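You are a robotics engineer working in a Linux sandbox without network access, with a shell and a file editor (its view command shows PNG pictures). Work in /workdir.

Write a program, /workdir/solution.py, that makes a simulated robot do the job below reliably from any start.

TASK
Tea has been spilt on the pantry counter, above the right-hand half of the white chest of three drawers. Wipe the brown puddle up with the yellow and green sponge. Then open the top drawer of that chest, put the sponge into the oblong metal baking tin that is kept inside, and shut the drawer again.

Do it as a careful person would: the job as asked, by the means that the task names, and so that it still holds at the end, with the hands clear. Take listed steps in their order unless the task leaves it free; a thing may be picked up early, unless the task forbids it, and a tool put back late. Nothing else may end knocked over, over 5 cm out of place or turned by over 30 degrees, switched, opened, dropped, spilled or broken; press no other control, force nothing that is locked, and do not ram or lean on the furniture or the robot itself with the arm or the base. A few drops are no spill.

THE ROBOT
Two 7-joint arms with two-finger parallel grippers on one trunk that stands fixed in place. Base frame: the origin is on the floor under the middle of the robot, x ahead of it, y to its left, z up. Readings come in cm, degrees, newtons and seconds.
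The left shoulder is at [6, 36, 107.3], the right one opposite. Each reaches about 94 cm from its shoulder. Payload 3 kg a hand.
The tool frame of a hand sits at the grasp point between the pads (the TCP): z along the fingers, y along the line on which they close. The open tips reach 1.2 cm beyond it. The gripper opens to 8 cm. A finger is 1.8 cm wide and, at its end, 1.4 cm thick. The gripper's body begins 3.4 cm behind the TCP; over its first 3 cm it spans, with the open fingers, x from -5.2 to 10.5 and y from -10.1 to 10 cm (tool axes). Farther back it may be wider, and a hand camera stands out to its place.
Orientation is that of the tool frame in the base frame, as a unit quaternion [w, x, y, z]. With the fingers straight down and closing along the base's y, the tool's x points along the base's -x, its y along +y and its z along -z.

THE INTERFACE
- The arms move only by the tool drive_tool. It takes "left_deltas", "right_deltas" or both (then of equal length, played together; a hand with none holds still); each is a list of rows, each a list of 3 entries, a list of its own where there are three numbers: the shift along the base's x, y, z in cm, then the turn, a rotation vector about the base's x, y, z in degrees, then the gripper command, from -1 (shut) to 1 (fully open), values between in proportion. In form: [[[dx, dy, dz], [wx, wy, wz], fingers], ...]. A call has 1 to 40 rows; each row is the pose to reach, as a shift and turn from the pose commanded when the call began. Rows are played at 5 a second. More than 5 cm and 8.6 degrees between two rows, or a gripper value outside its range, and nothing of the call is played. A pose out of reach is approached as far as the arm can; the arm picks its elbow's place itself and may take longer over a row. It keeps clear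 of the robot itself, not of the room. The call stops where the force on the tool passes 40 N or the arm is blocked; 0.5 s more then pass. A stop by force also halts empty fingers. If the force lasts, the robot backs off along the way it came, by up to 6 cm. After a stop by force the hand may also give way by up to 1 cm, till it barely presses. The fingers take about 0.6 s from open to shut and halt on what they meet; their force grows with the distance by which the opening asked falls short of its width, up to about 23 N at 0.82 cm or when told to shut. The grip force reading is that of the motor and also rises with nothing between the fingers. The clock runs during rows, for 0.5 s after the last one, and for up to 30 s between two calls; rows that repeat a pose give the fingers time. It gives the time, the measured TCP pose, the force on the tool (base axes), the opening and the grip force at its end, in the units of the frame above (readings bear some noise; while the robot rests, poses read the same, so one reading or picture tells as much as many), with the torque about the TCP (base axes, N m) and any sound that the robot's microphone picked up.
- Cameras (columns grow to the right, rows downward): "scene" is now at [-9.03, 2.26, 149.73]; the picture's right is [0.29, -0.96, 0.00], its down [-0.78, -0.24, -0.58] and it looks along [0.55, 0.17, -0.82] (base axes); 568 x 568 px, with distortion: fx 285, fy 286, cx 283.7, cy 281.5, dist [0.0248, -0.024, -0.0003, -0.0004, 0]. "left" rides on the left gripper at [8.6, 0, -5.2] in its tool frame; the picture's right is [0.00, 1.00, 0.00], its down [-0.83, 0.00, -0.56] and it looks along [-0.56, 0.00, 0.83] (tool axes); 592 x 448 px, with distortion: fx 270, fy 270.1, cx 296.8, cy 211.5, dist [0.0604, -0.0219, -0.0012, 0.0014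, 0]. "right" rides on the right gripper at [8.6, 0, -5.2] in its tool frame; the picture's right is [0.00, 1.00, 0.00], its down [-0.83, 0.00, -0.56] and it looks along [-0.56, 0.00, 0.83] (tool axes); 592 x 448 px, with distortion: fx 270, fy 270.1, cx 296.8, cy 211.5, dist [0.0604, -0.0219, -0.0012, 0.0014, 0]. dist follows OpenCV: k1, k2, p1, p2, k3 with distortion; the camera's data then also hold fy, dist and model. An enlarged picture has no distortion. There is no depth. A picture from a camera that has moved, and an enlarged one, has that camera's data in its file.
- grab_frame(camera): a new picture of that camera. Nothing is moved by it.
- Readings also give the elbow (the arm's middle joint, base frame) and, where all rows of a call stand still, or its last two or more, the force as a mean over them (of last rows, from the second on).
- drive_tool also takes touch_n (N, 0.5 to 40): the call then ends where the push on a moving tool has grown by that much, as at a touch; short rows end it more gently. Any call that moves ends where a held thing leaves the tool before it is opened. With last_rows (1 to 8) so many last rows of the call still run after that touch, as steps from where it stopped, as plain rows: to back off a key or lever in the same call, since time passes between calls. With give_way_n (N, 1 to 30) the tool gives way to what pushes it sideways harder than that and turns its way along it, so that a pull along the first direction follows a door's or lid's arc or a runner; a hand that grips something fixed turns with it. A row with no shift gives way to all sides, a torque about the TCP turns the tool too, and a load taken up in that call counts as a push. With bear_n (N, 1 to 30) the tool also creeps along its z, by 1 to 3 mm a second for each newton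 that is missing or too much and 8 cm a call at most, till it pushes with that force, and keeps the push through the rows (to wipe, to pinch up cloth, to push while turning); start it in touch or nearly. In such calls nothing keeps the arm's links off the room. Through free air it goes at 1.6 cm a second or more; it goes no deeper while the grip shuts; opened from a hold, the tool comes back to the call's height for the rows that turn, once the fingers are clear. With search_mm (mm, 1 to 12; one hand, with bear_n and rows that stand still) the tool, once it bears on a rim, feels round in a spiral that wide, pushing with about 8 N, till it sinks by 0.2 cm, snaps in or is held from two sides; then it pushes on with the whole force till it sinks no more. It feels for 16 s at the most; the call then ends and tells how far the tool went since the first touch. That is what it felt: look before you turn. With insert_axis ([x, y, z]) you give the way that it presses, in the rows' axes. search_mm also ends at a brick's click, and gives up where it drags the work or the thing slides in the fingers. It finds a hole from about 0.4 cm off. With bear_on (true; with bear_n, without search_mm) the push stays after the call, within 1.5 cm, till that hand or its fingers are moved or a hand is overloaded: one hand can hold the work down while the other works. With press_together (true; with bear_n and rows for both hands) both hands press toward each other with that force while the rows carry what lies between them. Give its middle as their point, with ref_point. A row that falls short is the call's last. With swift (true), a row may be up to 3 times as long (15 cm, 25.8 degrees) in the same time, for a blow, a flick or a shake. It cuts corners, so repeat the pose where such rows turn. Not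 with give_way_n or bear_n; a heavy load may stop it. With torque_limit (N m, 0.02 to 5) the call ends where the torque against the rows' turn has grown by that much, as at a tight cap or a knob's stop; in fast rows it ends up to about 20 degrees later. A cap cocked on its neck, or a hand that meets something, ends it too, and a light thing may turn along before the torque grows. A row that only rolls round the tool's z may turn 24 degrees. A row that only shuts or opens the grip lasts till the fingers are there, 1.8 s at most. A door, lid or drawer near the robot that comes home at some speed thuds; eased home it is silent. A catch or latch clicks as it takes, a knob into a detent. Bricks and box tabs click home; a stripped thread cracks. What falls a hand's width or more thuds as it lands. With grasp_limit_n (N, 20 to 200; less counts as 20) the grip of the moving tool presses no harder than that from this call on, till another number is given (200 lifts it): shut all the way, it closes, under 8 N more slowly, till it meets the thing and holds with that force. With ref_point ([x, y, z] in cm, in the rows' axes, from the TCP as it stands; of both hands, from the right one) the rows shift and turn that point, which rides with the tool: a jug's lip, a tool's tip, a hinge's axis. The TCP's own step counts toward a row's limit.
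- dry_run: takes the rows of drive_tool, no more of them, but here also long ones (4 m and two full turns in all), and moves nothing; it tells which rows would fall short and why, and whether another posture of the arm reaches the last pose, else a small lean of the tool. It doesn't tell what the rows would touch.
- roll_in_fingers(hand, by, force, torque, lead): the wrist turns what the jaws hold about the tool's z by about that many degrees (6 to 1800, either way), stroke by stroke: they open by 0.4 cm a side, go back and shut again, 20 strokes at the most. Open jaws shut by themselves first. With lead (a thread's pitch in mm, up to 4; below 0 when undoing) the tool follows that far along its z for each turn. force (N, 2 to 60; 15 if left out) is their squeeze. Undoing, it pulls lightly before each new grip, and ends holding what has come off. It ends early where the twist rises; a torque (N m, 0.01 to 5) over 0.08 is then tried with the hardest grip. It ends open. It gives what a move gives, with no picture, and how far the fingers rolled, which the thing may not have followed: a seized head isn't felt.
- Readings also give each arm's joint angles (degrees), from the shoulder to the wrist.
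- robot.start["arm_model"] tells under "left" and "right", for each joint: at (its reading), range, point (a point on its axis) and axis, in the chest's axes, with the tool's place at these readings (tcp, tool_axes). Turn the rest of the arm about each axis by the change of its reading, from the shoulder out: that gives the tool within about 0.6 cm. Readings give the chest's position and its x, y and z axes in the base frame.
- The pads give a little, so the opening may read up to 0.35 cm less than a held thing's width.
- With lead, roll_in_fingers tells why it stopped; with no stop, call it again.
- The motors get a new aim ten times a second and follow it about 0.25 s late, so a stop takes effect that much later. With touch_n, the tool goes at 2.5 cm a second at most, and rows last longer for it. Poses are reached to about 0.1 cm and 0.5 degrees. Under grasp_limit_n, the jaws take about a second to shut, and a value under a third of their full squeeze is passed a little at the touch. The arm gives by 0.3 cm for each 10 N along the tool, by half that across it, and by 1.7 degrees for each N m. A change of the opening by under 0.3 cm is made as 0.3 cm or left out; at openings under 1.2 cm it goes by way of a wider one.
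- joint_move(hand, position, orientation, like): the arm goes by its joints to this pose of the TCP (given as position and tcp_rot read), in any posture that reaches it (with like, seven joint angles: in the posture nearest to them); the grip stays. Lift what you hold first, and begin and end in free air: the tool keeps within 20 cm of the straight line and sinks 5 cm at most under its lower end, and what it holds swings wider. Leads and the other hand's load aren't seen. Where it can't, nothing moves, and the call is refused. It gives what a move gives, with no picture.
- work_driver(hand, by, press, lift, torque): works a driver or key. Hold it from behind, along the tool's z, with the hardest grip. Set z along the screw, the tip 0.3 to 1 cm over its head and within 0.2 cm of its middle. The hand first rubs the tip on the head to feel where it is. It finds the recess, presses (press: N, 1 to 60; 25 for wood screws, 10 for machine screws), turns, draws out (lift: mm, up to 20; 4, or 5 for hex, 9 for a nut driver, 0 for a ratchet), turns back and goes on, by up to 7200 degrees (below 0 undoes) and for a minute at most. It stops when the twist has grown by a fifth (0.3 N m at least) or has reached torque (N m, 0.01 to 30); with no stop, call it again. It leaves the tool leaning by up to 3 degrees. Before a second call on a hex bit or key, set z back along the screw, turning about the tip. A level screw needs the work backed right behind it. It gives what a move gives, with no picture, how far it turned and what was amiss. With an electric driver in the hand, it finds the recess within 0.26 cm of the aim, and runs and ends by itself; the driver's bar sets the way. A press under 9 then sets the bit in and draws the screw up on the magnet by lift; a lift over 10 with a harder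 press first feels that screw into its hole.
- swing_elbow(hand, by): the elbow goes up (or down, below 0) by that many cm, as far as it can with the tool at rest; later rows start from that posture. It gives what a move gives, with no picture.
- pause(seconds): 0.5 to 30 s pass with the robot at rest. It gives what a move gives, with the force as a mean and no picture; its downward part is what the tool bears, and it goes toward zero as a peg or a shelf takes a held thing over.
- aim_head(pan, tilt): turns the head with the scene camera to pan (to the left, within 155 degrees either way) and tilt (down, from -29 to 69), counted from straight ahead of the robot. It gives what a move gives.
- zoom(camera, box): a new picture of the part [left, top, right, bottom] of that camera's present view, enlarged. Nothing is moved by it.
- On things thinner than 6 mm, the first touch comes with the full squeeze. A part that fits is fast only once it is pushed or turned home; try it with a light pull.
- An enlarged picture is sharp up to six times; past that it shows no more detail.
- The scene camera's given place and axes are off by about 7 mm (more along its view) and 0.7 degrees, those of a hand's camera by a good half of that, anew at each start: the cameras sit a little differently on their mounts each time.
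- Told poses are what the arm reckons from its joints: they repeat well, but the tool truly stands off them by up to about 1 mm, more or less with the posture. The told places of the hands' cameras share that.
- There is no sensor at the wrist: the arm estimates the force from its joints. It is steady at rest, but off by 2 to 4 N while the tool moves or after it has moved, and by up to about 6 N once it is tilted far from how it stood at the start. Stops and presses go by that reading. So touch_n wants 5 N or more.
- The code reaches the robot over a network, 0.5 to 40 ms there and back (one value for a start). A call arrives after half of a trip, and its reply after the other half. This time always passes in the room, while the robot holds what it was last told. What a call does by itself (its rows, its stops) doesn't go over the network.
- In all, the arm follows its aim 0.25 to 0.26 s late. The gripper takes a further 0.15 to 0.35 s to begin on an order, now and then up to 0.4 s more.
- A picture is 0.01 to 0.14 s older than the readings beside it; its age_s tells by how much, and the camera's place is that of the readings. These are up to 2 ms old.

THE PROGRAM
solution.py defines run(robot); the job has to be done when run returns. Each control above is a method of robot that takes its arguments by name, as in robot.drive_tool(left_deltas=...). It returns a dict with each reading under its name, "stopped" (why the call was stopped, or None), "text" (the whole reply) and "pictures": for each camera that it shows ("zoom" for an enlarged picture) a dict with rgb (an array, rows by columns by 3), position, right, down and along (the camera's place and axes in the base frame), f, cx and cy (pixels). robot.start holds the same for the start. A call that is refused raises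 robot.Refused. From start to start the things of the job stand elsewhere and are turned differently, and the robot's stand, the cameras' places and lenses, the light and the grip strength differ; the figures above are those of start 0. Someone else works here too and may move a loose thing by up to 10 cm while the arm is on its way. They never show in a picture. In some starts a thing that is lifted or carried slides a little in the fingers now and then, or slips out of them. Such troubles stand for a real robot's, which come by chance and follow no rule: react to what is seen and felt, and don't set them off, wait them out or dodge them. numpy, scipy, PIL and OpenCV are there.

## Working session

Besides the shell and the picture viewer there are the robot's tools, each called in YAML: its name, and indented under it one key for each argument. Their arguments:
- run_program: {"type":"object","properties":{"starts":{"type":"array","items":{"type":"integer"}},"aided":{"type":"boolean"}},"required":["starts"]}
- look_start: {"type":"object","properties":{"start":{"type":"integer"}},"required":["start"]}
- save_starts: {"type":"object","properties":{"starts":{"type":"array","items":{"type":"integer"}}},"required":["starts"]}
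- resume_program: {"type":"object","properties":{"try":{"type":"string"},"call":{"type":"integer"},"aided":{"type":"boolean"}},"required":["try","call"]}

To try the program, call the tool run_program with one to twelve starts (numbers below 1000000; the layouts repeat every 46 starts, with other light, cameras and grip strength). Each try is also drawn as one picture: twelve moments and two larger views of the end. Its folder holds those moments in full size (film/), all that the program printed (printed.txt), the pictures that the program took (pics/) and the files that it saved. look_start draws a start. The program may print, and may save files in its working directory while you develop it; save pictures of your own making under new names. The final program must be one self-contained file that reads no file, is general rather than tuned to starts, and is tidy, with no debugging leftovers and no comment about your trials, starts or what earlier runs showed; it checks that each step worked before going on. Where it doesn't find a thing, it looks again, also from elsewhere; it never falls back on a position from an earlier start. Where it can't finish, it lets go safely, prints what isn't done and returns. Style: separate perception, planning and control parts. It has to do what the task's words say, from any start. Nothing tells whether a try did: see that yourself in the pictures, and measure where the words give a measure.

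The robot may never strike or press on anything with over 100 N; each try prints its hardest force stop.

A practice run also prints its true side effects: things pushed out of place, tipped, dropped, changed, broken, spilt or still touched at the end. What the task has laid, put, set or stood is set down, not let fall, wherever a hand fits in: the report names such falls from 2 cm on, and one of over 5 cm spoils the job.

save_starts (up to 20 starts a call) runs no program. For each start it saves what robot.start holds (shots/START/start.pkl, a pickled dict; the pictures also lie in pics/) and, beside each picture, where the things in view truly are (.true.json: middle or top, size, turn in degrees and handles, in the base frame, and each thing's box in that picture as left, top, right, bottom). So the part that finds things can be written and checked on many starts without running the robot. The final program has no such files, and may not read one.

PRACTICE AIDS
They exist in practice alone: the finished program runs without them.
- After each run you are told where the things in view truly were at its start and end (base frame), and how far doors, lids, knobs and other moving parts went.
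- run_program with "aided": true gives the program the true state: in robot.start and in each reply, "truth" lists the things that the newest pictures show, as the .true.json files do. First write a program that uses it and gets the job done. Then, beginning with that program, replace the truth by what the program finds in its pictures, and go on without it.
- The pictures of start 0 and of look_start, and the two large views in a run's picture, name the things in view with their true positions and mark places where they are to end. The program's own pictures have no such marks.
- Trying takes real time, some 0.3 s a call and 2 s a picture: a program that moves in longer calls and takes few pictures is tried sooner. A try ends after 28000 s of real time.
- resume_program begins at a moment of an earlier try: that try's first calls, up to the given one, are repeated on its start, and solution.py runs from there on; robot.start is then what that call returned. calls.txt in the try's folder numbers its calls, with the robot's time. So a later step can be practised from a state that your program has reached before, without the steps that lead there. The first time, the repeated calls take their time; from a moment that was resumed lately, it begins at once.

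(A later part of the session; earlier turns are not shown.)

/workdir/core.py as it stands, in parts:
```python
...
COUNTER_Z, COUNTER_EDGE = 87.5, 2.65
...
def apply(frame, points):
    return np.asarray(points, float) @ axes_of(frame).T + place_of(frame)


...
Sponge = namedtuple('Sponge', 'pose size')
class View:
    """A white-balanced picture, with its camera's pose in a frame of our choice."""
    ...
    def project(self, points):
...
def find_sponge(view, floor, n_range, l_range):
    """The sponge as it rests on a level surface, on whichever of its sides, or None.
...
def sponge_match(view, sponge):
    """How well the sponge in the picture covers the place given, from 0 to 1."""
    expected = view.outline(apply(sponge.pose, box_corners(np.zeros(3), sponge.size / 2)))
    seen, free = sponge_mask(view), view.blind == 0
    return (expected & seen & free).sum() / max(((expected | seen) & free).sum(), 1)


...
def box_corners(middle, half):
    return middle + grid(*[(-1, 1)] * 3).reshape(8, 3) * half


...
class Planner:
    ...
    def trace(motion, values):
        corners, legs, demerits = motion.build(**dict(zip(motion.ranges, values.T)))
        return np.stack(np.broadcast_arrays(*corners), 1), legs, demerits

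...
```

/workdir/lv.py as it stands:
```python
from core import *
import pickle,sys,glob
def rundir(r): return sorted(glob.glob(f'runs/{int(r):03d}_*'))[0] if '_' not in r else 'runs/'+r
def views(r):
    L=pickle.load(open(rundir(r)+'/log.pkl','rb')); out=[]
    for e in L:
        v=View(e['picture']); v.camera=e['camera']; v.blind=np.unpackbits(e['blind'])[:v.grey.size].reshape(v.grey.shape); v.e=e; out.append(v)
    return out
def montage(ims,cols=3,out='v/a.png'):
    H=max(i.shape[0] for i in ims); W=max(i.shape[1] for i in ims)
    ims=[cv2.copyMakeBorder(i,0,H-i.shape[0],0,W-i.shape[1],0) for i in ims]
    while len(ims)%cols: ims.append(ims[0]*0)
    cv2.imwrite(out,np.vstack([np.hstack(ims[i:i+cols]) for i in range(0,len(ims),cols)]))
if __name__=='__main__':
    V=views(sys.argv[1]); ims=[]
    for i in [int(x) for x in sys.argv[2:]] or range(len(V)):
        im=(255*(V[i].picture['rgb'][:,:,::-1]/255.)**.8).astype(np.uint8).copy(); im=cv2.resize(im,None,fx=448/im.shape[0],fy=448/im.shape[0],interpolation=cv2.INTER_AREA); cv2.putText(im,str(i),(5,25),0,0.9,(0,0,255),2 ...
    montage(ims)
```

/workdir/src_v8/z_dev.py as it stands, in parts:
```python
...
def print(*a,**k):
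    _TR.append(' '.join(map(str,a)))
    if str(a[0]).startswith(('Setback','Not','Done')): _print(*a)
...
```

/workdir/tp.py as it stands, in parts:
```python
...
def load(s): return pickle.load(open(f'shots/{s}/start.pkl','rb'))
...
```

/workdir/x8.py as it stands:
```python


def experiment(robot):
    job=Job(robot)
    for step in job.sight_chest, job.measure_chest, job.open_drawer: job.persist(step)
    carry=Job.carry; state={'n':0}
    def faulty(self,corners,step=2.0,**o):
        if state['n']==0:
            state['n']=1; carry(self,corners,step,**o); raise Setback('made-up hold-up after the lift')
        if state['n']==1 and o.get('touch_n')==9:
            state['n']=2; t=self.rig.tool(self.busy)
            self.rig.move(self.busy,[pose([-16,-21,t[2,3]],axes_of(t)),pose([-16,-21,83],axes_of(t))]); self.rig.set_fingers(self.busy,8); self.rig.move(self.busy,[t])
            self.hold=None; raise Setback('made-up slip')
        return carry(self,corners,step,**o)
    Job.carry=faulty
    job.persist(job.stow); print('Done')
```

```bash
cd /workdir && cat src/g_control.py && cat src/x8.py && cat src/z_dev.py
```

```text
# ------------------------------------------------------------------------------------------------
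# Control
# ------------------------------------------------------------------------------------------------
HANDS = ('left', 'right')


class Setback(Exception):
    """A move did not go as planned; the step may be tried again."""


class Rig:
    """The robot's moves, readings and pictures, in the chest's frame."""

    def __init__(self, robot):
        self.robot = robot
        self.state = robot.start
        self.set_base(np.eye(4))
        self.width = {hand: 8.0 for hand in HANDS}
        self.mount = {hand: mount_error(View(robot.start['pictures'][hand], self.reading(hand)))
                      for hand in HANDS}

    def set_base(self, base):
        self.base = base
        self.arms = {hand: Arm(self.robot.start, hand, base) for hand in HANDS}

    def reading(self, hand):
        """The tool's pose in the robot's base frame."""
        rotation = Rotation.from_quat(np.roll(self.state[f'{hand}_tcp_rot'], -1))
        return pose(self.state[f'{hand}_position'], rotation.as_matrix())

    def tool(self, hand):
        return self.base @ self.reading(hand)

    def joints(self, hand):
        return np.array(self.state[f'{hand}_joint angles'])

    def force(self, hand):
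        return axes_of(self.base) @ self.state[f'{hand}_ft_force']

    def finger_gap(self, hand):
        return self.state[f'{hand}_gripper_width']

    def gripping(self, hand):
        return self.state[f'{hand}_gripper_force'] > 1.3 and self.finger_gap(hand) > 0.5

    def hand_view(self, hand):
        picture = self.robot.grab_frame(camera=hand)['pictures'][hand]
        true_place = picture['position'] + axes_of(self.reading(hand)) @ self.mount[hand]
        view = View(dict(picture, position=true_place), np.linalg.inv(self.base))
        parts = hand_boxes(self.finger_gap(hand))
        view.hide(apply(self.tool(hand), box_corners(middle, half + 0.1))
                  for middle, half in zip(parts.middle[:FINGER_PARTS], parts.half))
        return view

    def head_view(self):
        """The head's picture, in the robot's base frame."""
        view = View(self.robot.grab_frame(camera='scene')['pictures']['scene'])
        directions = grid(*[(-1, 0, 1)] * 3).reshape(-1, 3)
        ball = directions / np.maximum(np.linalg.norm(directions, axis=1, keepdims=True), 1)
        for hand, arm in self.arms.items():
            centres = apply(np.linalg.inv(self.base), arm.spheres(self.joints(hand)))
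            view.hide(centre + radius * ball for centre, radius in zip(centres, arm.radii)
                      if apply(np.linalg.inv(view.camera), centre)[2] > radius)
        return view

    def aim_head(self, pan, tilt):
        self.state = self.robot.aim_head(pan=float(pan), tilt=float(tilt))

    def play(self, hand, poses, **options):
        """Send poses as rows of one call; returns why it stopped short, or None."""
        shifts, spins = difference(self.reading(hand), np.linalg.inv(self.base) @ poses)
        fingers = self.width[hand] / 4 - 1
        rows = [[shift.tolist(), spin.tolist(), fingers] for shift, spin in zip(shifts, spins)]
        self.state = self.robot.drive_tool(**{f'{hand}_deltas': rows}, **options)
        stopped = self.state['stopped']
        distances = np.linalg.norm(place_of(poses) - place_of(self.tool(hand)), axis=1)
        if stopped and 'held thing' in stopped and self.gripping(hand):
            return self.play(hand, poses[distances.argmin():], **options)
        return stopped or ('the arm fell short' if distances[-1] > 1.8 else None)

    def drive(self, hand, corners, step=2.5, **options):
        """Go along straight legs through the corners; returns why it stopped short, or None."""
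        poses, ends = interpolate(np.array([self.tool(hand), *corners]), step, 2 * step + 1)
        poses = poses[sorted([*range(1, len(poses)), *ends[1:-1]])]
        for first in range(0, len(poses), 40):
            stopped = self.play(hand, poses[first:first + 40], **options)
            if stopped:
                return stopped
        return None

    def move(self, hand, corners, step=2.5, **options):
        """Like drive, for a move that is to meet nothing."""
        stopped = self.drive(hand, corners, step, **options)
        if stopped:
            raise Setback(f'the {hand} hand was held up: {stopped}')

    def set_fingers(self, hand, width, **options):
        self.width[hand] = float(width)
        self.play(hand, np.array([self.tool(hand)] * 5), **options)

    def follow(self, hand, postures):
        """Go through the postures by the joints, in stretches short enough to stay on the line."""
        for goal in postures:
            start = self.joints(hand)
            count = int(np.ceil(np.abs(goal - start).max() / 40))
            for joints in np.linspace(start, goal, count + 1)[1:]:
                target = np.linalg.inv(self.base) @ self.arms[hand].forward(joints)
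                orientation = np.roll(Rotation.from_matrix(axes_of(target)).as_quat(), 1)
                try:
                    self.state = self.robot.joint_move(hand=hand, position=place_of(target).tolist(),
                                                       orientation=orientation.tolist(), like=joints.tolist())
                except self.robot.Refused as refusal:
                    raise Setback(f'the {hand} arm cannot go that way: {refusal}')
                if self.state['stopped'] or np.abs(self.joints(hand) - joints).max() > 15:
                    raise Setback(f'the {hand} arm left its route')

cat: src/x8.py: No such file or directory
```

```bash
cd /workdir && cat x8.py; cat src/z_dev.py; cat build.py; cat src/b_see.py src/c_see.py
```

```text
def experiment(robot):
    job=Job(robot)
    for step in job.sight_chest, job.measure_chest, job.open_drawer: job.persist(step)
    carry=Job.carry; state={'n':0}
    def faulty(self,corners,step=2.0,**o):
        if state['n']==0:
            state['n']=1; carry(self,corners,step,**o); raise Setback('made-up hold-up after the lift')
        if state['n']==1 and o.get('touch_n')==9:
            state['n']=2; t=self.rig.tool(self.busy)
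            self.rig.move(self.busy,[pose([-16,-21,t[2,3]],axes_of(t)),pose([-16,-21,83],axes_of(t))]); self.rig.set_fingers(self.busy,8); self.rig.move(self.busy,[t])
            self.hold=None; raise Setback('made-up slip')
        return carry(self,corners,step,**o)
    Job.carry=faulty
    job.persist(job.stow); print('Done')
import pickle, time, sys, traceback
LOG=[]; TRUTH={}; BASE=[np.eye(4)]
_print=print; _TR=[]
def print(*a,**k):
    _TR.append(' '.join(map(str,a)))
    if str(a[0]).startswith(('Setback','Not','Done')): _print(*a)
def _d(T):
    R=T[:3,:3]; x=-R[:,0]
    return '(%.1f %.1f %.1f|%.2f %.2f %.2f|%.0f)'%(*T[:3,3],*R[:,2],np.degrees(np.arctan2(x[1],x[0])))
def _p(T): return None if T is None else '(%.2f %.2f %.2f yaw %.1f)'%(*T[:3,3],np.degrees(np.arctan2(T[1,0],T[0,0])))
class Proxy:
    def __init__(s,r): s._r=r; s.start=r.start; s.Refused=r.Refused; s.n=0; s.note(r.start)
    def note(s,r):
        for t in r.get('truth',[]):
            o=TRUTH.get(t['name']); TRUTH[t['name']]=t
            if o and t['name'] in('sponge','loaf pan') and np.linalg.norm(np.subtract(o['centre'],t['centre']))>0.5: print('  TRUTH',t['name'],'#%d'%s.n,apply(BASE[0],t['centre']).round(1))
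    def __getattr__(s,k):
        f=getattr(s._r,k)
        def g(**a):
            s.n+=1; r=f(**a); s.note(r); return r
        return g
def _wrap(owner,name,after):
    f=getattr(owner,name) if owner else globals()[name]
    def g(*a,**k):
        t=time.time()
        try: r=f(*a,**k)
        except Exception as e:
            if name=='play': after(a,k,repr(e),0)
            raise
        after(a,k,r,time.time()-t); return r
    setattr(owner,name,g) if owner else globals().__setitem__(name,g)
def _play(a,k,r,t):
    s,h=a[:2]; S=s.state
    print('  #%d %.0fs %s %s w%.1f/%.1f F%s q%s %s %s'%(s.robot.n,S['time_s'],h[0],_d(s.tool(h)),S[h+'_gripper_width'],S[h+'_gripper_force'],(axes_of(s.base)@S[h+'_ft_force']).round(0).astype(int).tolist(),s.joints(h).round().astype(int).tolist(),k or '',(r or '')[:70]))
_wrap(Rig,'play',_play)
def _view(a,k,r,t):
    s=a[0]; LOG.append(dict(picture=r.picture,camera=r.camera,blind=np.packbits(r.blind),base=s.base,truth=dict(TRUTH),n=s.robot.n,hand=a[1] if len(a)>1 and isinstance(a[1],str) else None,tools={h:s.tool(h) for h in HANDS},caller=sys._getframe(2).f_code.co_name))
    print('  view',len(LOG)-1,'#%d'%s.robot.n,LOG[-1]['hand'],LOG[-1]['caller'])
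_wrap(Rig,'hand_view',_view); _wrap(Rig,'head_view',_view)
_wrap(Rig,'follow',lambda a,k,r,t:print('  #%d follow'%a[0].robot.n,a[1],[q.round().astype(int).tolist() for q in a[2]]))
_wrap(Planner,'plan_for',lambda a,k,r,t:print('plan',a[1],sys._getframe(3).f_code.co_name,*(['%.1f in %.0fs'%(r.cost,t)]+[_d(c) for c in r.corners[:9]] if r else [None])))
_wrap(Job,'settle_frame',lambda a,k,r,t:(BASE.__setitem__(0,a[1]),print('base',_p(a[1]))))
_wrap(None,'find_sponge',lambda a,k,r,t:print('  sponge',r and (_p(r.pose),r.size)))
_wrap(None,'find_tin',lambda a,k,r,t:print('  tin',_p(r)))
_wrap(None,'find_tea',lambda a,k,r,t:print('  tea %.1f cm2'%(len(r)*.0225),(r.min(0).round(1),r.max(0).round(1)) if len(r) else ''))
_wrap(None,'sponge_match',lambda a,k,r,t:print('  match',np.round(r,2)))
_wrap(None,'sponge_in_tin',lambda a,k,r,t:print('  in tin',r))
_wrap(None,'drawer_opening',lambda a,k,r,t:print('  opening',r))
_run=run
def run(robot):
    try: globals().get('experiment',_run)(Proxy(robot))
    except Exception: _print(traceback.format_exc()[-600:]); _TR.append(traceback.format_exc())
    finally: pickle.dump(LOG,open('log.pkl','wb')); open('trace.txt','w').write('\n'.join(_TR)+'\n')
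import sys,glob
txt=''.join(open(f).read() for f in sorted(glob.glob('/workdir/src/[a-y]_*.py'))).rstrip()+'\n'
open('/workdir/core.py','w').write(txt)
if len(sys.argv)>1:
    if sys.argv[1]!='final': txt+='\n\n'+open('/workdir/src/z_dev.py').read()+(open(sys.argv[1]).read() if sys.argv[1]!='dev' else '')
    open('/workdir/solution.py','w').write(txt)
# ------------------------------------------------------------------------------------------------
# Perception
# ------------------------------------------------------------------------------------------------
Sponge = namedtuple('Sponge', 'pose size')


class View:
    """A white-balanced picture, with its camera's pose in a frame of our choice."""

    def __init__(self, picture, frame=np.eye(4)):
        self.picture = picture
        axes = np.transpose([picture['right'], picture['down'], picture['along']])
        self.camera = np.linalg.inv(frame) @ pose(picture['position'], axes)
        rgb = picture['rgb'].astype(np.float32) + 1
        level = rgb.mean(2)
        low, high = np.percentile(level, [70, 95])
        white = np.median(rgb[(level >= low) & (level <= high)], 0)
        self.rgb = rgb / white
        self.grey = self.rgb.mean(2)
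        self.blind = np.zeros(level.shape, np.uint8)

    def project(self, points):
        local = apply(np.linalg.inv(self.camera), points)
        flat = local[..., :2] / np.maximum(local[..., 2:], 1e-3)
        flat = np.clip(flat, -1.6, 1.6)
        x, y = flat[..., 0], flat[..., 1]
        k1, k2, p1, p2, k3 = self.picture.get('dist', [0] * 5)
        square = x * x + y * y
        radial = 1 + square * (k1 + square * (k2 + square * k3))
        u = x * radial + 2 * p1 * x * y + p2 * (square + 2 * x * x)
        v = y * radial + 2 * p2 * x * y + p1 * (square + 2 * y * y)
        return np.stack([u * self.picture['f'] + self.picture['cx'],
                         v * self.picture.get('fy', self.picture['f']) + self.picture['cy']], -1)

    def sample(self, image, points, outside=0.0):
        """Values of an image of this view at a two-dimensional array of points."""
        return cv2.remap(image.astype(np.float32), self.project(points).astype(np.float32), None,
                         cv2.INTER_LINEAR, borderValue=[outside] * 3)

    def sees(self, points):
        return self.sample(self.blind, points, outside=1) < 0.01

    def outline(self, corners):
        """Mask of the pixels that a convex body with these corners covers."""
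        hull = cv2.convexHull(self.project(corners).astype(np.int32))
        return cv2.fillConvexPoly(np.zeros_like(self.blind), hull, 1) > 0

    def hide(self, bodies):
        """Mark convex bodies, each given by its corners, as standing in front of the scene."""
        for corners in bodies:
            self.blind[self.outline(corners)] = 1


def level_grid(n_range, l_range, z, step):
    return grid(np.arange(*n_range, step), np.arange(*l_range, step), [z])[:, :, 0]


def mount_error(view):
    """Shift of a hand camera from its told place, from where the open fingers' black pads end.

    The view is in the tool's frame.
    """
    seam = np.vstack([np.linspace([0.95, 4.86, 0.8], [0.95, 4.86, -0.5], 8),
                      np.linspace([0.85, 4.7, -0.63], [-0.5, 4.7, -0.63], 8)])
    grey = cv2.GaussianBlur(view.grey, (0, 0), 1)
    error = np.zeros(3)
    for span, width in (1.2, 0.2), (0.25, 0.08), (0.05, 0.06):
        trials = error + grid(*[np.linspace(-span, span, 13)] * 3).reshape(-1, 1, 3)
        contrast = sum(sign * view.sample(grey, (seam + [0, sign * width, 0]) * [1, side, 1] - trials)
                       for side in (1, -1) for sign in (1, -1)).mean(1)
        error = trials[contrast.argmax(), 0]
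    return error


def dark_lines(grey, width):
    """How much darker than its light surroundings each pixel of a narrow line is, from 0 to 1."""
    around = cv2.morphologyEx(grey, cv2.MORPH_CLOSE, np.ones((width, width), np.uint8))
    return (around - grey) / np.maximum(around, 0.5)


def find_chest(view):
    """How clearly the long black slit over the chest's top drawer shows, and the chest's pose."""
    step, reach = 0.4, 130
    ground = level_grid((-reach, reach), (-reach, reach), SLIT_Z, step)
    lines = view.sample(np.where(view.blind, 0.15, dark_lines(view.grey, 7).clip(0, 0.5)), ground)
    middle = (reach / step, reach / step)
    offsets = np.abs(np.arange(-100, 101) * step)
    slit = offsets < SLIT_HALF - 0.5
    beyond = offsets > SLIT_HALF + 1
    template = (slit / slit.sum() - 0.5 * beyond / beyond.sum())[None].astype(np.float32)
    best, chest = 0, None
    for yaw in np.arange(-110, 110.1, 0.5):
        spin = cv2.getRotationMatrix2D(middle, -yaw, 1)
        spin[1, 2] -= (reach + 25) / step
        score = cv2.filter2D(cv2.warpAffine(lines, spin, (len(lines), 200)), -1, template)
        row, column = np.unravel_index(score.argmax(), score.shape)
        if score[row, column] > best:
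            best = score[row, column]
            rotation = turn('z', yaw)
            chest = pose(rotation @ [25 + row * step - SLIT_N, column * step - reach, 0], rotation)
    return best, chest


def chest_error(view):
    """The chest's true pose in the view's chest frame, from a close look at the slit, or None."""
    strip = level_grid((SLIT_N - 4, SLIT_N + 4), (-56, 56), SLIT_Z, 0.1)
    n, l = strip[:, 0, 0], strip[0, :, 1]
    grey = view.sample(view.grey, strip, outside=1)
    seen = view.sees(strip).all(0)
    depth = 1 - grey / np.maximum(np.percentile(grey, 60, axis=0), 0.1)
    weight = np.clip(depth - 0.55, 0, 1)
    centre = (weight * n[:, None]).sum(0) / (weight.sum(0) + 1e-9)
    used = seen & (depth.max(0) > 0.7)
    for tolerance in 2.0, 0.8, 0.3:
        if used.sum() < 250:
            return None
        line = np.polyfit(l[used], centre[used], 1)
        used = seen & (depth.max(0) > 0.7) & (np.abs(np.polyval(line, l) - centre) < tolerance)
    on_line = np.abs(n[:, None] - np.polyval(line, l)) < 0.25
    profile = (depth * on_line).sum(0) / np.maximum(on_line.sum(0), 1)
    dark = cv2.medianBlur((seen & (profile > 0.5)).astype(np.uint8)[None], 7)[0]
    runs = np.flatnonzero(np.diff(np.r_[0, dark, 0])).reshape(-1, 2)
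    right, left = max(runs, key=np.ptp, default=(0, 0))
    ends = [l[end] - side * SLIT_HALF for side, end in ((-1, right), (1, left))
            if left - right > 250 and seen[max(end - 10, 0):end + 10].sum() == 20]
    if not ends:
        return None
    rotation = turn('z', -np.degrees(np.arctan(line[0])))
    return pose([np.polyval(line, np.mean(ends)) - SLIT_N, np.mean(ends), 0], rotation)


def coloured(view, hues, least_saturation):
    hue, saturation, value = cv2.split(cv2.cvtColor(cv2.GaussianBlur(view.rgb, (0, 0), 0.7), cv2.COLOR_RGB2HSV))
    return (hue > hues[0]) & (hue < hues[1]) & (saturation > least_saturation) & (value > 0.03)


def without_specks(mask, size):
    disc = cv2.getStructuringElement(cv2.MORPH_ELLIPSE, (size, size))
    return cv2.morphologyEx(mask.astype(np.uint8), cv2.MORPH_OPEN, disc)


def sponge_mask(view):
    """Patches of yellow and green that are vivid or have some of the scourer's dark green in them."""
    mask = without_specks(coloured(view, (41.5, 150), 0.3), 3)
    mask = cv2.morphologyEx(mask, cv2.MORPH_CLOSE, np.ones((3, 3), np.uint8))
    count, labels = cv2.connectedComponents(mask)
    size, green, vivid = (np.bincount(labels[part], minlength=count) for part in (
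        labels > 0, coloured(view, (100, 150), 0.3), coloured(view, (43.5, 150), 0.5)))
    return ((size > 20) & ((green > 0.02 * size) | (vivid > 0.5 * size)))[labels]


def find_sponge(view, floor, n_range, l_range):
    """The sponge as it rests on a level surface, on whichever of its sides, or None.

    Its footprint is where both its foot and its top fall within its outline in the picture.
    """
    step, halo = 0.15, 0.4
    mask = sponge_mask(view)
    ground = level_grid(n_range, l_range, floor, step)
    best, found = 1.3, None
    for size in SPONGE, SPONGE[[0, 2, 1]], SPONGE[[1, 2, 0]]:
        footprint = np.minimum(view.sample(mask, ground + [0, 0, 0.3]),
                               view.sample(mask, ground + [0, 0, size[2] - 0.15])) > 0.5
        for outline in cv2.findContours(without_specks(footprint, 5), cv2.RETR_EXTERNAL, cv2.CHAIN_APPROX_NONE)[0]:
            points = ground[outline[:, 0, 1], outline[:, 0, 0], :2].astype(np.float32)
            middle, sides, yaw = cv2.minAreaRect(points)
            yaw += 90 * (sides[1] > sides[0])
            filled = cv2.contourArea(points) / (sides[0] * sides[1] + 1e-9)
            misfit = np.abs(np.sort(sides)[::-1] - halo - size[:2]).max() + 5 * max(0.88 - filled, 0)
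            if misfit < best:
                best, found = misfit, Sponge(pose([*middle, floor + size[2] / 2], turn('z', yaw)), size)
    return found


def sponge_match(view, sponge):
    """How well the sponge in the picture covers the place given, from 0 to 1."""
    expected = view.outline(apply(sponge.pose, box_corners(np.zeros(3), sponge.size / 2)))
    seen, free = sponge_mask(view), view.blind == 0
    return (expected & seen & free).sum() / max(((expected | seen) & free).sum(), 1)


def sponge_in_tin(view, tin):
    """Whether the sponge shows within the tin's rim and nowhere juts out over it."""
    plane = level_grid((-15, 15), (-10, 10), TIN[2], 0.2)
    shaded_yellow = without_specks(coloured(view, (38, 60), 0.6) & (view.grey > 0.1), 5)
    area = 0.2 ** 2 * view.sample(sponge_mask(view) | shaded_yellow, apply(tin, plane))
    within = (np.abs(plane[..., :2]) < TIN[:2] / 2 + 0.5).all(-1)
    return area[within].sum() > 12 and area[~within].sum() < 5


def find_tea(view):
    """Points (n, l) of the tea on the counter over the right-hand half of the chest."""
    step = 0.15
    ground = level_grid((COUNTER_EDGE + 0.5, 19), (-FRONT_HALF, 0), COUNTER_Z, step)
    brown = coloured(view, (25, 41.5), 0.3) & (view.grey > 0.2) & (view.blind == 0)
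    brown &= cv2.dilate(sponge_mask(view).astype(np.uint8), np.ones((9, 9), np.uint8)) == 0
    wet = ground[without_specks(view.sample(brown, ground) > 0.5, 5) > 0, :2]
    return wet[np.linalg.norm(wet - np.median(wet, 0), axis=1) < 11] if len(wet) else wet


def drawer_opening(view):
    """How far the top drawer is out, or None: its front is the first light edge before a black gap."""
    openings = np.arange(-2, DRAWER_TRAVEL + 3, 0.1)
    edge = grid(FRONT_BACK - openings, np.linspace(-31, 31, 63), [FRONT_TOP])[:, :, 0]
    light = np.minimum(*(view.sample(view.grey, edge - [d, 0, 0], outside=1) for d in (0.4, 1.3)))
    dark = view.sample(view.grey, edge + [0.35, 0, 0])
    seen = view.sees(edge) & view.sees(edge - [0.7, 0, 0])
    count = np.maximum(seen.sum(1), 20)
    sharp = (seen & (light > 0.3) & (dark < 0.32 * light)).sum(1) > 0.6 * count
    if not sharp.any():
        return None
    first = np.abs(openings - openings[sharp][0] - 0.5) < 1
    return openings[(first * ((light - dark) * seen).sum(1) / count).argmax()]


def find_tin(view, opening):
    """Pose of the tin's foot, x along its length, or None: a grey oblong with a rim, on brown wood."""
    step, rim = 0.2, DRAWER_FLOOR + TIN[2]
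    ground = level_grid((FRONT_BACK - opening - 2, 47 - opening), (-DRAWER_HALF - 4, 8), rim, step)
    eye = place_of(view.camera)

    def passing(z):
        return ground + (eye - ground) * (z - rim) / (eye[2] - rim)
    seen = (view.sees(ground) & (passing(80)[..., 0] < SLIT_N - 0.5) & (passing(84.6)[..., 0] < COUNTER_EDGE - 0.5)
            & (passing(FRONT_TOP)[..., 0] > FRONT_BACK - opening + 0.5)).astype(np.float32)
    rgb = view.sample(cv2.GaussianBlur(view.rgb, (0, 0), 0.8), ground)
    smooth = cv2.GaussianBlur(rgb, (0, 0), 1)
    red, _, blue = cv2.split(smooth)
    brown = np.clip((red - blue) / (red + blue + 0.03), 0, 0.4) / 0.4 - 0.5
    colour = np.clip(np.ptp(smooth, axis=2) / (smooth.max(2) + smooth.min(2) + 0.03), 0, 0.4) / 0.4 - 0.5
    colour *= 1 - view.sample(sponge_mask(view), ground)
    light = np.log(rgb[..., 2] + 0.03)
    shine = np.clip(cv2.GaussianBlur(light, (0, 0), 0.7) - cv2.GaussianBlur(light, (0, 0), 2.5), -0.2, 0.2) / 0.2
    offsets = grid(*[np.arange(-70, 71) * step] * 2)

    def fit(yaw):
        corner = np.abs(offsets @ turn('z', yaw)[:2, :2]) - TIN[:2] / 2 + 1.2
        out = np.linalg.norm(np.maximum(corner, 0), axis=-1) + np.minimum(corner.max(-1), 0) - 1.2
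        terms = ((brown, (out > 0.1) & (out < 1.2), 1), (colour, (out < -0.2) & (out > -1.2), -1),
                 (colour, out < -1.2, -0.7), (shine, np.abs(out + 0.1) < 0.15, 1))
        score = sum(cv2.filter2D(image * seen, -1, (weight * band / band.sum()).astype(np.float32),
                                 borderType=cv2.BORDER_CONSTANT) for image, band, weight in terms)
        return score.max(), yaw, ground.reshape(-1, 3)[score.argmax()]
    _, yaw, _ = max(map(fit, range(0, 180, 4)), key=lambda result: result[0])
    score, yaw, middle = max(map(fit, yaw + np.arange(-3, 3.1, 0.75)), key=lambda result: result[0])
    return pose([*middle[:2], DRAWER_FLOOR], turn('z', yaw)) if score > 0.55 else None
```

```bash
cd /workdir && cat src/a_head.py src/f_motions.py; ls runs | tail -30
```

```text
"""Wipe up the tea, put the sponge into the baking tin in the top drawer and shut the drawer.

Lengths are in cm, angles in degrees, poses are 4 x 4 matrices. Unless a name says otherwise they
are in the chest's frame, which is found in the pictures: its origin lies on the floor midway under
the top drawer's two handles, n runs into the chest, l to the left and z up.
"""
from collections import namedtuple
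from functools import partial
from itertools import product

import cv2
import numpy as np
from scipy.spatial.transform import Rotation

# ------------------------------------------------------------------------------------------------
# Build of the furniture and sizes of the things
# ------------------------------------------------------------------------------------------------
COUNTER_Z, COUNTER_EDGE = 87.5, 2.65
FRONT_FACE, FRONT_BACK, FRONT_TOP, FRONT_HALF = 2.7, 4.6, 79.0, 36.5
DRAWER_FLOOR, DRAWER_HALF, DRAWER_TRAVEL = 61.4, 33.5, 29.0
SLIT_N, SLIT_Z, SLIT_HALF = 4.9, 79.5, 35.2
HANDLE_L, HANDLE_Z = 20.3, 70.2
SPONGE = np.array([9.0, 6.2, 3.2])
TIN, TIN_WALL, TIN_FLOOR = np.array([22.0, 11.0, 6.0]), 0.3, 0.4


class Failure(Exception):
    """A step cannot be finished."""


# ------------------------------------------------------------------------------------------------
# Geometry
# ------------------------------------------------------------------------------------------------
def turn(axis, degrees):
    """Rotation matrices about 'x', 'y' or 'z'."""
    vectors = np.multiply.outer(degrees, np.eye(3)['xyz'.index(axis)])
    return Rotation.from_rotvec(vectors, degrees=True).as_matrix()


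def pose(position, rotation=np.eye(3)):
    position, rotation = np.asarray(position, float), np.asarray(rotation, float)
    result = np.zeros(np.broadcast_shapes(position.shape[:-1], rotation.shape[:-2]) + (4, 4))
    result[..., :3, :3], result[..., :3, 3], result[..., 3, 3] = rotation, position, 1
    return result


def place_of(poses):
    return poses[..., :3, 3]


def axes_of(poses):
    return poses[..., :3, :3]


def shifted(poses, shift):
    return pose(place_of(poses) + shift, axes_of(poses))


def apply(frame, points):
    return np.asarray(points, float) @ axes_of(frame).T + place_of(frame)


def grid(*axes):
    """All combinations of the axes' values, with the coordinates in the last dimension."""
    return np.stack(np.meshgrid(*axes, indexing='ij'), -1).astype(float)


def difference(start, end):
    """Shift and rotation vector that lead from one pose to another."""
    relative = axes_of(end) @ np.swapaxes(axes_of(start), -1, -2)
    spin = Rotation.from_matrix(relative.reshape(-1, 3, 3)).as_rotvec(degrees=True)
    return place_of(end) - place_of(start), spin.reshape(relative.shape[:-1])


def aligned(oblong, reference):
    """Of the two poses that an oblong thing can be said to have, the one nearer to the reference."""
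    return oblong @ pose([0, 0, 0], turn('z', 180 * (oblong[:3, 0] @ reference[:3, 0] < 0)))


def has_moved(before, after, tolerance=1.1):
    """Whether an oblong thing lies clearly elsewhere than before."""
    shift, spin = difference(before, aligned(after, before))
    return np.linalg.norm(shift) > tolerance or np.linalg.norm(spin) > 7


def interpolate(corners, step, angle):
    """Poses along straight legs through corners (..., k, 4, 4), and the indices of those at corners."""
    poses, ends = [corners[..., 0, :, :]], [0]
    for leg in range(corners.shape[-3] - 1):
        start = corners[..., leg, :, :]
        shift, spin = difference(start, corners[..., leg + 1, :, :])
        count = int(np.ceil(max(np.linalg.norm(shift, axis=-1).max() / step,
                                np.linalg.norm(spin, axis=-1).max() / angle, 1)))
        for part in np.arange(1, count + 1) / count:
            rotation = Rotation.from_rotvec(spin * part, degrees=True).as_matrix()
            poses.append(pose(place_of(start) + shift * part, rotation @ axes_of(start)))
        ends.append(len(poses) - 1)
    return np.stack(poses, -3), ends


def tool_axes(yaw=0.0, pitch=0.0, roll=0.0):
    """Fingers down; pitch points them along the heading yaw, roll to the left of it."""
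    return turn('z', yaw) @ turn('y', -np.asarray(pitch)) @ turn('x', roll) @ np.diag([-1., 1, -1])


# ------------------------------------------------------------------------------------------------
# Planning: the motions of the job
# ------------------------------------------------------------------------------------------------
CAMERA_PLACE, CAMERA_TILT = np.array([8.6, 0, -5.2]), 34.0
GRIP_WIDTH, RELEASE_WIDTH, HANDLE_WIDTH = 4.0, 7.0, 2.2
DRAG_DENT, WIPE_OVERLAP = 0.8, 2.0
FREE_PLACE = np.array([8.0, -6.5])
TIN_SHIFT, TIN_CORNER_L = 3.5, -15.0
UP = np.array([0, 0, 1.0])

# How the sponge may be gripped: the hand's lean along it and cant across it, how far from its
# middle, by how much the fingers open wider than it is, and to what part of its width they shut.
Grip = namedtuple('Grip', 'lean cant along spare squeeze')
WIPING_GRIP = Grip((-10, 32), 10, 1.3, 1.8, 0.5)
STOWING_GRIP = Grip((-30, 60), 10, 3.2, 1.8, 0.74)
FETCHING_GRIP = Grip((-30, 50), 20, 3.0, 1.4, 0.7)


def vectors(x, y, z):
    return np.stack(np.broadcast_arrays(x, y, z), -1).astype(float)


def lifted(poses, height):
    return shifted(poses, np.multiply.outer(height, UP))


def backed(poses, distance):
    return poses @ pose([0, 0, -distance])


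def tip_reach(axes, width=0.0):
    """How far the fingertips stand out beyond the TCP toward the chest."""
    return np.abs(axes[..., 0, :]) @ [0.9, width / 2 + 1.2, 1.2]


def rest_motion(room, base, hand):
    """Draw the hand back beside the robot, out of the way and out of the head's sight."""
    def build(x, y, z):
        rest = base @ pose(vectors(x, y if hand == 'left' else -y, z), tool_axes())
        return [rest, rest], [Leg(room)], [(x - 33) / 10, (y - 45) / 10, (z - 118) / 10]
    return Motion(dict(x=(28, 48), y=(25, 55), z=(110, 128)), build)


def look_motion(room, eye, target):
    """Bring a hand's camera near eye, facing target."""
    def build(n, l, z, swing):
        place = eye + vectors(n, l, z)
        sight = target - place
        tilt = np.degrees(np.arctan2(np.hypot(sight[:, 0], sight[:, 1]), -sight[:, 2]))
        axes = tool_axes(np.degrees(np.arctan2(sight[:, 1], sight[:, 0])) + swing, tilt - CAMERA_TILT)
        look = pose(place - axes @ CAMERA_PLACE, axes)
        return [look, look], [Leg(room)], [n / 3, l / 6, z / 3, swing / 20]
    return Motion(dict(n=(-4, 4), l=(-10, 10), z=(-3, 6), swing=(-25, 25)), build)


def after_pick(room, sponge, onward, grip):
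    """Hover over the sponge, take it across its width, lift it and go on with the onward motion."""
    def build(end, lean, cant, along, depth, rise, **rest):
        facing = sponge.pose @ pose([0, 0, 0], turn('z', 180.0 * (end > 0)))
        spot = vectors(along, 0, sponge.size[2] / 2 - depth)
        grasp = facing @ pose(spot, tool_axes(0, lean, cant))
        hold = Hold(np.linalg.inv(pose(spot, tool_axes(0, lean))), sponge.size)
        corners, legs, demerits = onward.build(lifted(grasp, rise), hold, **rest)
        approach = Leg(room, sponge.size[1] + grip.spare)
        hover = lifted(facing @ pose(spot, tool_axes(0, np.minimum(lean, 15), cant)), 7)
        return ([hover, grasp] + corners, [approach, Leg(room, sponge.size[1] * grip.squeeze, hold, True)] + legs,
                demerits + [cant / 4, along / grip.along, 3 * (depth - 0.9), (rise - 3) / 5])
    reach = min(grip.along, sponge.size[0] / 2 - 1.0)
    ranges = dict(end=(-1, 1), lean=grip.lean, cant=(-grip.cant, grip.cant), along=(-reach, reach),
                  depth=(0.5, 1.2), rise=(2, 8))
    return Motion(ranges | onward.ranges, build)


def in_hand(start, hold, onward):
    """The onward motion for a sponge that is already held."""
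    return Motion(onward.ranges, lambda **values: onward.build(start, hold, **values))


def over_counter(start, hold, goal, via_n, via_l):
    """Corners that carry the held sponge level from start to above goal, turning on the last leg."""
    middle = place_of(start @ hold.pose)
    via = shifted(start, vectors(via_n - middle[..., 0], via_l - middle[..., 1], 0))
    return [start, via, lifted(goal, 2.0)]


def set_down_motion(room):
    """Lay the sponge at the front of the counter, end-on, where either hand can take it."""
    def build(start, hold, via_n, via_l, n, l, yaw):
        rest = pose(vectors(n, l, COUNTER_Z + hold.size[2] / 2), turn('z', yaw)) @ np.linalg.inv(hold.pose)
        corners = over_counter(start, hold, rest, via_n, via_l) + [rest, lifted(rest, 7)]
        legs = [Leg(room, GRIP_WIDTH, hold)] * 2 + [Leg(room, GRIP_WIDTH, hold, True), Leg(room)]
        return corners, legs, [n - FREE_PLACE[0], (l - FREE_PLACE[1]) / 2, yaw / 10,
                               (via_n - n) / 8, (via_l - l) / 15]
    return Motion(dict(via_n=(5, 12), via_l=(-20, -3), n=(7, 10), l=(-9, -3), yaw=(-25, 25)), build)


def drag_motion(room, sponge):
    """Slide the sponge to the free front of the counter, pressing on its rear so that it cannot tip."""
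    def build(n, l, rear, heading, pitch, roll):
        shift = vectors(n - sponge.pose[0, 3], l - sponge.pose[1, 3], 0)
        way = shift @ axes_of(sponge.pose)
        way /= np.abs(way / (sponge.size / 2 - 1.2)).max(1, keepdims=True) + 1e-6
        tips = apply(sponge.pose, (sponge.size[2] / 2 - DRAG_DENT) * UP - rear[:, None] * way)
        pressed = backed(pose(tips, tool_axes(heading, pitch, roll)), 1.2)
        dragged = shifted(pressed, shift)
        load = Hold(np.linalg.inv(pressed) @ sponge.pose, sponge.size)
        return ([lifted(pressed, 5), pressed, dragged, lifted(dragged, 5)],
                [Leg(room, 1.0), Leg(room, 1.0, load, True), Leg(room, 1.0)],
                [n - FREE_PLACE[0], l - FREE_PLACE[1], 4 * (rear - 1), pitch / 15, roll / 5])
    return Motion(dict(n=(7, 10), l=(-9, -3), rear=(0.6, 1), heading=(-100, 100), pitch=(-10, 35),
                       roll=(-15, 15)), build)


def wipe_motion(room, tea):
    """Rub the sponge to and fro, sideways, over the points of the tea."""
    def build(start, hold, via_n, via_l, heading, tip, bank, overlap):
        axes = turn('z', heading)
        local = np.einsum('pj,njk->npk', tea, axes[:, :2, :2])
        (near, right), (far, left) = local.min(1).T, local.max(1).T
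        inset = hold.size[0] / 2 - overlap
        far = np.maximum(far - inset, (near + far) / 2 - 1)
        near = np.minimum(near + inset, far)
        grip = pose([0, 0, 0], axes @ turn('y', tip) @ turn('x', bank)) @ np.linalg.inv(hold.pose)
        strokes = [shifted(grip, (axes @ vectors(u, v, COUNTER_Z + hold.size[2] / 2)[..., None])[..., 0])
                   for u in ((near + far) / 2, far, near) for v in (left + 2, right, left + 2)]
        strokes.insert(0, strokes[-1])
        corners = over_counter(start, hold, strokes[0], via_n, via_l) + strokes + [lifted(strokes[-1], 2.5)]
        legs = [Leg(room, GRIP_WIDTH, hold)] * 2 + [Leg(room, GRIP_WIDTH, hold, True)] * (len(strokes) + 1)
        return corners, legs, [tip / 2, bank / 2, (via_n - 8) / 6, (via_l + 8) / 20, 6 * (WIPE_OVERLAP - overlap)]
    return Motion(dict(via_n=(5, 12), via_l=(-20, -3), heading=(-60, 60), tip=(-4, 4), bank=(-5, 5),
                       overlap=(1.1, WIPE_OVERLAP)), build)


def tin_motion(room, tin):
    """Hook shut fingers into the front left corner of a tin that lies lengthwise, and draw it along."""
    tin = aligned(tin, np.eye(4))
    outward = np.array([-1, 1, 0])
    corner = outward * (TIN / 2 - TIN_WALL) + (TIN[2] - 1.5) * UP
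    aside = np.clip(TIN_CORNER_L - apply(tin, corner)[1], 1, 0.75 * TIN_SHIFT)
    most = np.sqrt(TIN_SHIFT ** 2 - aside ** 2)

    def build(heading, pitch, roll, back, forward):
        axes = tool_axes(heading, pitch, roll)
        reach = np.abs(axes_of(tin).T @ axes) @ [0.9, 1.4, 0]
        hooked = backed(pose(apply(tin, corner - outward * reach), axes), 1.2)
        inside = shifted(hooked, -1.3 * axes_of(tin) @ outward)
        high = shifted(inside, vectors(-back, 0, 20))
        drawn = shifted(hooked, vectors(-forward, aside, 0))
        return ([high, lifted(inside, 4), inside, hooked, drawn, lifted(drawn, 4), high],
                [Leg(room, 0)] * 2 + [Leg(room, 0, touching=True)] * 4,
                [heading / 30, pitch / 12, roll / 8, back / 6, 2 * (most - forward)])
    return Motion(dict(heading=(-100, 100), pitch=(-20, 30), roll=(-20, 20), back=(0, 12), forward=(1, most)), build)


def stow_motion(room, tin):
    """Take the sponge down into the open drawer, lay it into the tin and come back the same way.

    Where the hand does not fit in deep enough, it holds one end and sets the other end down.
    """
    def build(start, hold, u, v, quarter, skew, droop, bank, drop, climb, back, aside):
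        nose = -droop * np.linalg.inv(hold.pose)[..., 0, 3]
        flat = turn('z', 90 * np.round(quarter) + skew)
        axes = flat @ turn('y', nose) @ turn('x', bank)
        extent = np.abs(axes) @ hold.size / 2
        middle = vectors(u, v, TIN_FLOOR + extent[:, 2] + drop)
        foot = -np.sign(axes[:, 2]) * hold.size / 2
        settled = middle + np.einsum('nij,nj->ni', axes - flat, foot)
        final = tin @ pose(middle, axes) @ np.linalg.inv(hold.pose)
        closing = final[:, :3, 1]
        clear = shifted(final, 3 * (UP - closing[:, 2:] * closing))
        over = lifted(final, climb)
        low = shifted(over, vectors(-back, aside, 0))
        high = lifted(low, COUNTER_Z + 1.8 - tin[2, 3] - drop - climb)
        fall = extent[:, 2] + drop - hold.size[2] / 2
        inside = TIN / 2 - TIN_WALL
        play, settled_play = inside - extent - np.abs(middle), inside - np.abs(flat) @ hold.size / 2 - np.abs(settled)
        demerits = [*shortfall(play.T[:2], 1.4, 0.35), *shortfall(settled_play.T[:2], 1.2, 0.2),
                    LIMIT * np.maximum(fall - 0.8, 0) / 3.5, drop, back / 6, aside / 6, bank / 8]
        carry, empty = Leg(room, GRIP_WIDTH, hold), Leg(room, RELEASE_WIDTH)
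        return ([start, high, low, over, final, clear, over, low, high],
                [carry] * 3 + [carry._replace(touching=True)] + [empty] * 4, demerits)
    return Motion(dict(u=(-8, 8), v=(-2, 2), quarter=(-0.49, 3.49), skew=(-25, 25), droop=(0, 19),
                       bank=(-35, 35), drop=(0, 2), climb=(5, 10), back=(0, 12), aside=(-2, 9)), build)


def widest_release(room, corners):
    """How far the fingers can open on the way through the corners without nearing anything."""
    poses, _ = interpolate(np.array(corners), 0.5, 5)
    widths = np.linspace(RELEASE_WIDTH, 8, 4)
    gaps = np.array([hand_gaps(poses[None], Leg(room, width))[..., :FINGER_PARTS].min() for width in widths])
    return widths[gaps >= min(gaps[0], 0.3)].max()


def handle_motion(rooms, opening, wanted):
    """Take a handle from the front, with the fingers over and under its bar, and pull."""
    def build(side, wrist, dip, yaw, travel):
        axes = turn('y', dip) @ turn('z', yaw) @ tool_axes(0, 90) @ turn('z', np.where(wrist > 0, 90, -90))
        bar = vectors(-opening, np.where(side > 0, HANDLE_L, -HANDLE_L), HANDLE_Z)
        beyond = (FRONT_FACE - tip_reach(axes, HANDLE_WIDTH)) / axes[:, 0, 2]
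        grasp = pose(bar + beyond[:, None] * axes[:, :, 2], axes)
        pulled = shifted(grasp, vectors(-travel, 0, 0))
        legs = [Leg(rooms(opening), HANDLE_WIDTH, touching=True)] * 2 + [Leg(rooms(opening), HANDLE_WIDTH)]
        demerits = [yaw / 15, (dip - 12) / 10, 4 * np.tanh((wanted - opening - travel) / 4)]
        return [backed(grasp, 6), grasp, pulled, backed(pulled, 4)], legs, demerits
    most = wanted - opening
    return Motion(dict(side=(-1, 1), wrist=(-1, 1), dip=(0, 28), yaw=(-35, 35), travel=(min(most, 9), most)), build)


def hook_motion(rooms, opening, wanted):
    """Reach over the front of the half-open drawer with shut fingers and draw it out."""
    def build(l, heading, pitch):
        hooked = pose(vectors(FRONT_BACK - opening + 2.6, l, FRONT_TOP - 1.2), tool_axes(heading, pitch))
        pulled = shifted(hooked, [opening - wanted - 1.4, 0, 0])
        clear = shifted(pulled, [1.5, 0, 0])
        before, after = (Leg(rooms(gap), 0, touching=True) for gap in (opening, wanted))
        legs = [before, Leg(rooms(0)[:1], 0), after, after]
        return [lifted(hooked, 5), hooked, pulled, clear, lifted(clear, 6)], legs, [heading / 20, pitch / 12]
    return Motion(dict(l=(-22, 22), heading=(-30, 30), pitch=(-5, 25)), build)


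def shut_motion(rooms, opening):
    """Push the drawer's front home with shut fingers, leaning them to pass under the counter."""
    def build(l, z, heading, first, last):
        def touching(pitch, gap):
            axes = tool_axes(heading, pitch)
            return pose(vectors(FRONT_FACE - gap - tip_reach(axes), l, z), axes)
        midway = min(opening, 12.0)
        begin, home = touching(first, opening), touching(last, 0)
        ready = shifted(begin, [-2.5, 0, 0])
        corners = [lifted(ready, 4), ready, begin, touching(last, midway), home, shifted(home, [-6, 0, 3])]
        legs = [Leg(rooms(gap), 0, touching=i > 0) for i, gap in enumerate((opening, opening, midway, 0, 0))]
        return corners, legs, [heading / 30, (last - first) / 25, l / 25, (z - 76) / 2]
    return Motion(dict(l=(-30, 30), z=(74, 77), heading=(-45, 45), first=(0, 70), last=(40, 75)), build)
040_start2280
040_start2327
040_start2376
041_start2392
041_start2442
041_start2492
041_start2543
041_start2595
041_start2642
041_start2699
041_start2746
041_start2793
041_start2809
041_start2859
042_start34
042_start35
042_start36
042_start37
042_start38
042_start39
042_start40
042_start41
042_start42
042_start43
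042_start44
042_start45
043_start39
044_start39
045_start39
046_start39
```

```bash
cd /workdir && export OMP_NUM_THREADS=1 && python3 build.py && cat tv.py | head -30; cat > hm.py <<'E'
import glob,pickle,numpy as np
from core import *
def mk(e):
    v=View(e['picture']); v.camera=e['camera']; v.blind=np.unpackbits(e['blind'])[:v.grey.size].reshape(v.grey.shape); return v
H=[];Em=[]
for d in sorted(glob.glob('runs/04[01]_*')+glob.glob('runs/03[5-8]_*')):
    try: L=pickle.load(open(d+'/log.pkl','rb'))
    except Exception as e: continue
    for i,e in enumerate(L):
        if e['caller']=='stow' and L[i-1]['caller']=='grasp' and L[i-2]['caller']=='grasp':
            s=find_sponge(mk(L[i-2]),COUNTER_Z,(-2,30),(-45,20))
            if s is None: continue
            h=e['hand']; hold=np.linalg.inv(L[i-1]['tools'][h])@s.pose
            m=sponge_match(mk(e),Sponge(e['tools'][h]@hold,s.size)); H.append(m)
            m2=sponge_match(mk(L[i-2]),Sponge(L[i-2]['tools'][h]@hold,s.size)); Em.append(m2)
print(np.sort(H).round(2)); print(np.sort(Em).round(2))
E
python3 hm.py
```

```text
from lv import *
import re
ims=[]
for d in sorted(sum([glob.glob('runs/%s_*'%a) for a in sys.argv[1:]],[])):
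    V=views(d[5:]); v=V[-1]; tr=open(d+'/trace.txt').read()
    g=level_grid((2,21),(-27,-8),COUNTER_Z,0.11)[::-1,::-1]
    im=v.sample(v.rgb[:,:,::-1],g); im=im/np.median(im.reshape(-1,3),0)
    im=np.clip((im-1)*2.2*200+200,0,255).astype(np.uint8).copy(); cv2.putText(im,d[14:],(3,165),0,0.5,(0,0,255),1); ims.append(im)
    m=re.findall(r'tin \((\S+) (\S+)',tr)
    n,l=map(float,m[-1]) if m else (0,-20); v=V[-2]
    g=level_grid((n-14,n+14),(l-14,l+14),66,0.162)[::-1,::-1]
    ims.append((255*np.clip(v.sample(v.rgb[:,:,::-1],g)*1.6,0,1)**.6).astype(np.uint8))
    print(d[14:],'costs',re.findall(r'plan (\w)\w+ (?:take_sponge|draw_tin|free_sponge|drag_sponge) (\S+)',tr).__repr__().replace("'",'').replace(', ',' '),'open',[round(float(x),1) for x in re.findall(r'opening ([-\d.e]+)',tr)])
montage(ims,8)
[0.46 0.51 0.52 0.53 0.54 0.55 0.57 0.57 0.57 0.59 0.59 0.62 0.62 0.62
 0.62 0.65 0.65 0.66 0.66 0.67 0.71 0.71 0.71 0.72 0.72 0.72 0.73 0.73
 0.74 0.75 0.76 0.77 0.78 0.78 0.78 0.78 0.79 0.81 0.82 0.82 0.82 0.82
 0.83 0.88 0.89 0.91 0.92 0.94]
[0.01 0.02 0.03 0.04 0.04 0.05 0.05 0.05 0.05 0.06 0.06 0.06 0.06 0.07
 0.07 0.07 0.07 0.07 0.07 0.08 0.08 0.08 0.08 0.08 0.08 0.08 0.08 0.09
 0.09 0.09 0.09 0.09 0.1  0.1  0.1  0.1  0.1  0.11 0.12 0.13 0.14 0.15
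 0.16 0.17 0.26 0.27 0.27 0.3 ]
```

```bash
cd /workdir && cat runs/042_start39/printed.txt; sed -n 55,85p runs/042_start39/calls.txt | cut -c1-200; ls runs/042_start39/pics | tr '\n' ' '
```

```text
Setback: the sponge is no longer in the fingers.
Setback: neither arm has room for the next move.
Setback: the sponge is no longer in the fingers.
Setback: neither arm has room for the next move.
Setback: the sponge is no longer in the fingers.
Not done: put the sponge into the tin (several tries came to nothing).
55 157.2 s drive_tool
56 157.2 s grab_frame
57 157.2 s grab_frame
58 159.3 s joint_move
59 160.8 s drive_tool
60 160.8 s grab_frame
61 192.1 s joint_move
62 193.4 s joint_move
63 194.9 s drive_tool
64 194.9 s grab_frame
65 198.7 s drive_tool
66 198.7 s grab_frame
67 200.7 s drive_tool
68 202.4 s drive_tool
69 204.5 s joint_move
70 206.8 s drive_tool
71 206.8 s grab_frame
72 208.7 s joint_move
73 210.2 s drive_tool
74 210.3 s grab_frame
75 211.9 s joint_move
76 213.4 s drive_tool
77 213.5 s grab_frame
78 215.0 s joint_move
79 216.3 s joint_move
80 217.8 s drive_tool
81 217.8 s grab_frame
82 249.3 s joint_move
83 250.9 s drive_tool
84 250.9 s grab_frame
85 252.9 s joint_move
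000_left.json 000_left.png 000_right.json 000_right.png 000_scene.json 000_scene.png 001_scene.json 001_scene.png 012_right.json 012_right.png 013_right.json 013_right.png 014_right.json 014_right.png 022_left.json 022_left.png 025_left.json 025_left.png 050_left.json 050_left.png 072_left.json 072_left.png 073_left.json 073_left.png 076_left.json 076_left.png 081_left.json 081_left.png 083_left.json 083_left.png 089_left.json 089_left.png 092_left.json 092_left.png 096_left.json 096_left.png 100_left.json 100_left.png 104_left.json 104_left.png 107_left.json 107_left.png 110_left.json 110_left.png 114_left.json 114_left.png 132_left.json 132_left.png 135_left.json 135_left.png 139_left.json 139_left.png 143_left.json 143_left.png 147_left.json 147_left.png 150_left.json 150_left.png 153_left.json 153_left.png 157_left.json 157_left.png 186_right.json 186_right.png 
```

```bash
cd /workdir && export OMP_NUM_THREADS=1 && cat > bm.py <<'E'
import glob,pickle,numpy as np
from core import *
def mk(e):
    v=View(e['picture']); v.camera=e['camera']; v.blind=np.unpackbits(e['blind'])[:v.grey.size].reshape(v.grey.shape); return v
R={'views':[], 'grasp':[]}
for d in sorted(glob.glob('runs/04[01]_*')+glob.glob('runs/03[3-8]_*')):
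    try: L=pickle.load(open(d+'/log.pkl','rb'))
    except Exception as e: continue
    tr=open(d+'/trace.txt').read().split('\n')
    for j,t in enumerate(tr[:-1]):
        if t.startswith('  view') and tr[j+1].startswith("  sponge ("):
            i=int(t.split()[1]); e=L[i]; v=mk(e)
            s=find_sponge(v,COUNTER_Z,(-2,30),(-45,20))
            if s is None: continue
            px=v.project(apply(s.pose,box_corners(np.zeros(3),s.size/2)))
            h,w=v.grey.shape
            m=min(px.min(),w-1-px[:,0].max(),h-1-px[:,1].max())
            R.setdefault(e['caller'],[]).append((round(m),d[5:],i))
for k,v in R.items(): print(k,len(v),sorted(v)[:12])
E
python3 bm.py
```

```text
views 107 [(-16, '035_start782', 4), (-16, '035_start782', 5), (-15, '035_start782', 6), (-15, '035_start782', 7), (-15, '035_start782', 8), (125, '037_start1225', 3), (125, '041_start2595', 3), (129, '037_start968', 3), (130, '041_start2392', 3), (131, '038_start1114', 4), (131, '038_start1114', 8), (132, '036_start782', 3)]
grasp 100 [(76, '037_start1015', 10), (77, '035_start709', 5), (79, '036_start782', 10), (79, '037_start1449', 10), (79, '041_start2859', 11), (80, '037_start1114', 10), (82, '036_start709', 4), (84, '037_start1015', 4), (84, '038_start1114', 9), (84, '040_start2039', 11), (84, '041_start2809', 4), (85, '037_start1449', 4)]
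```

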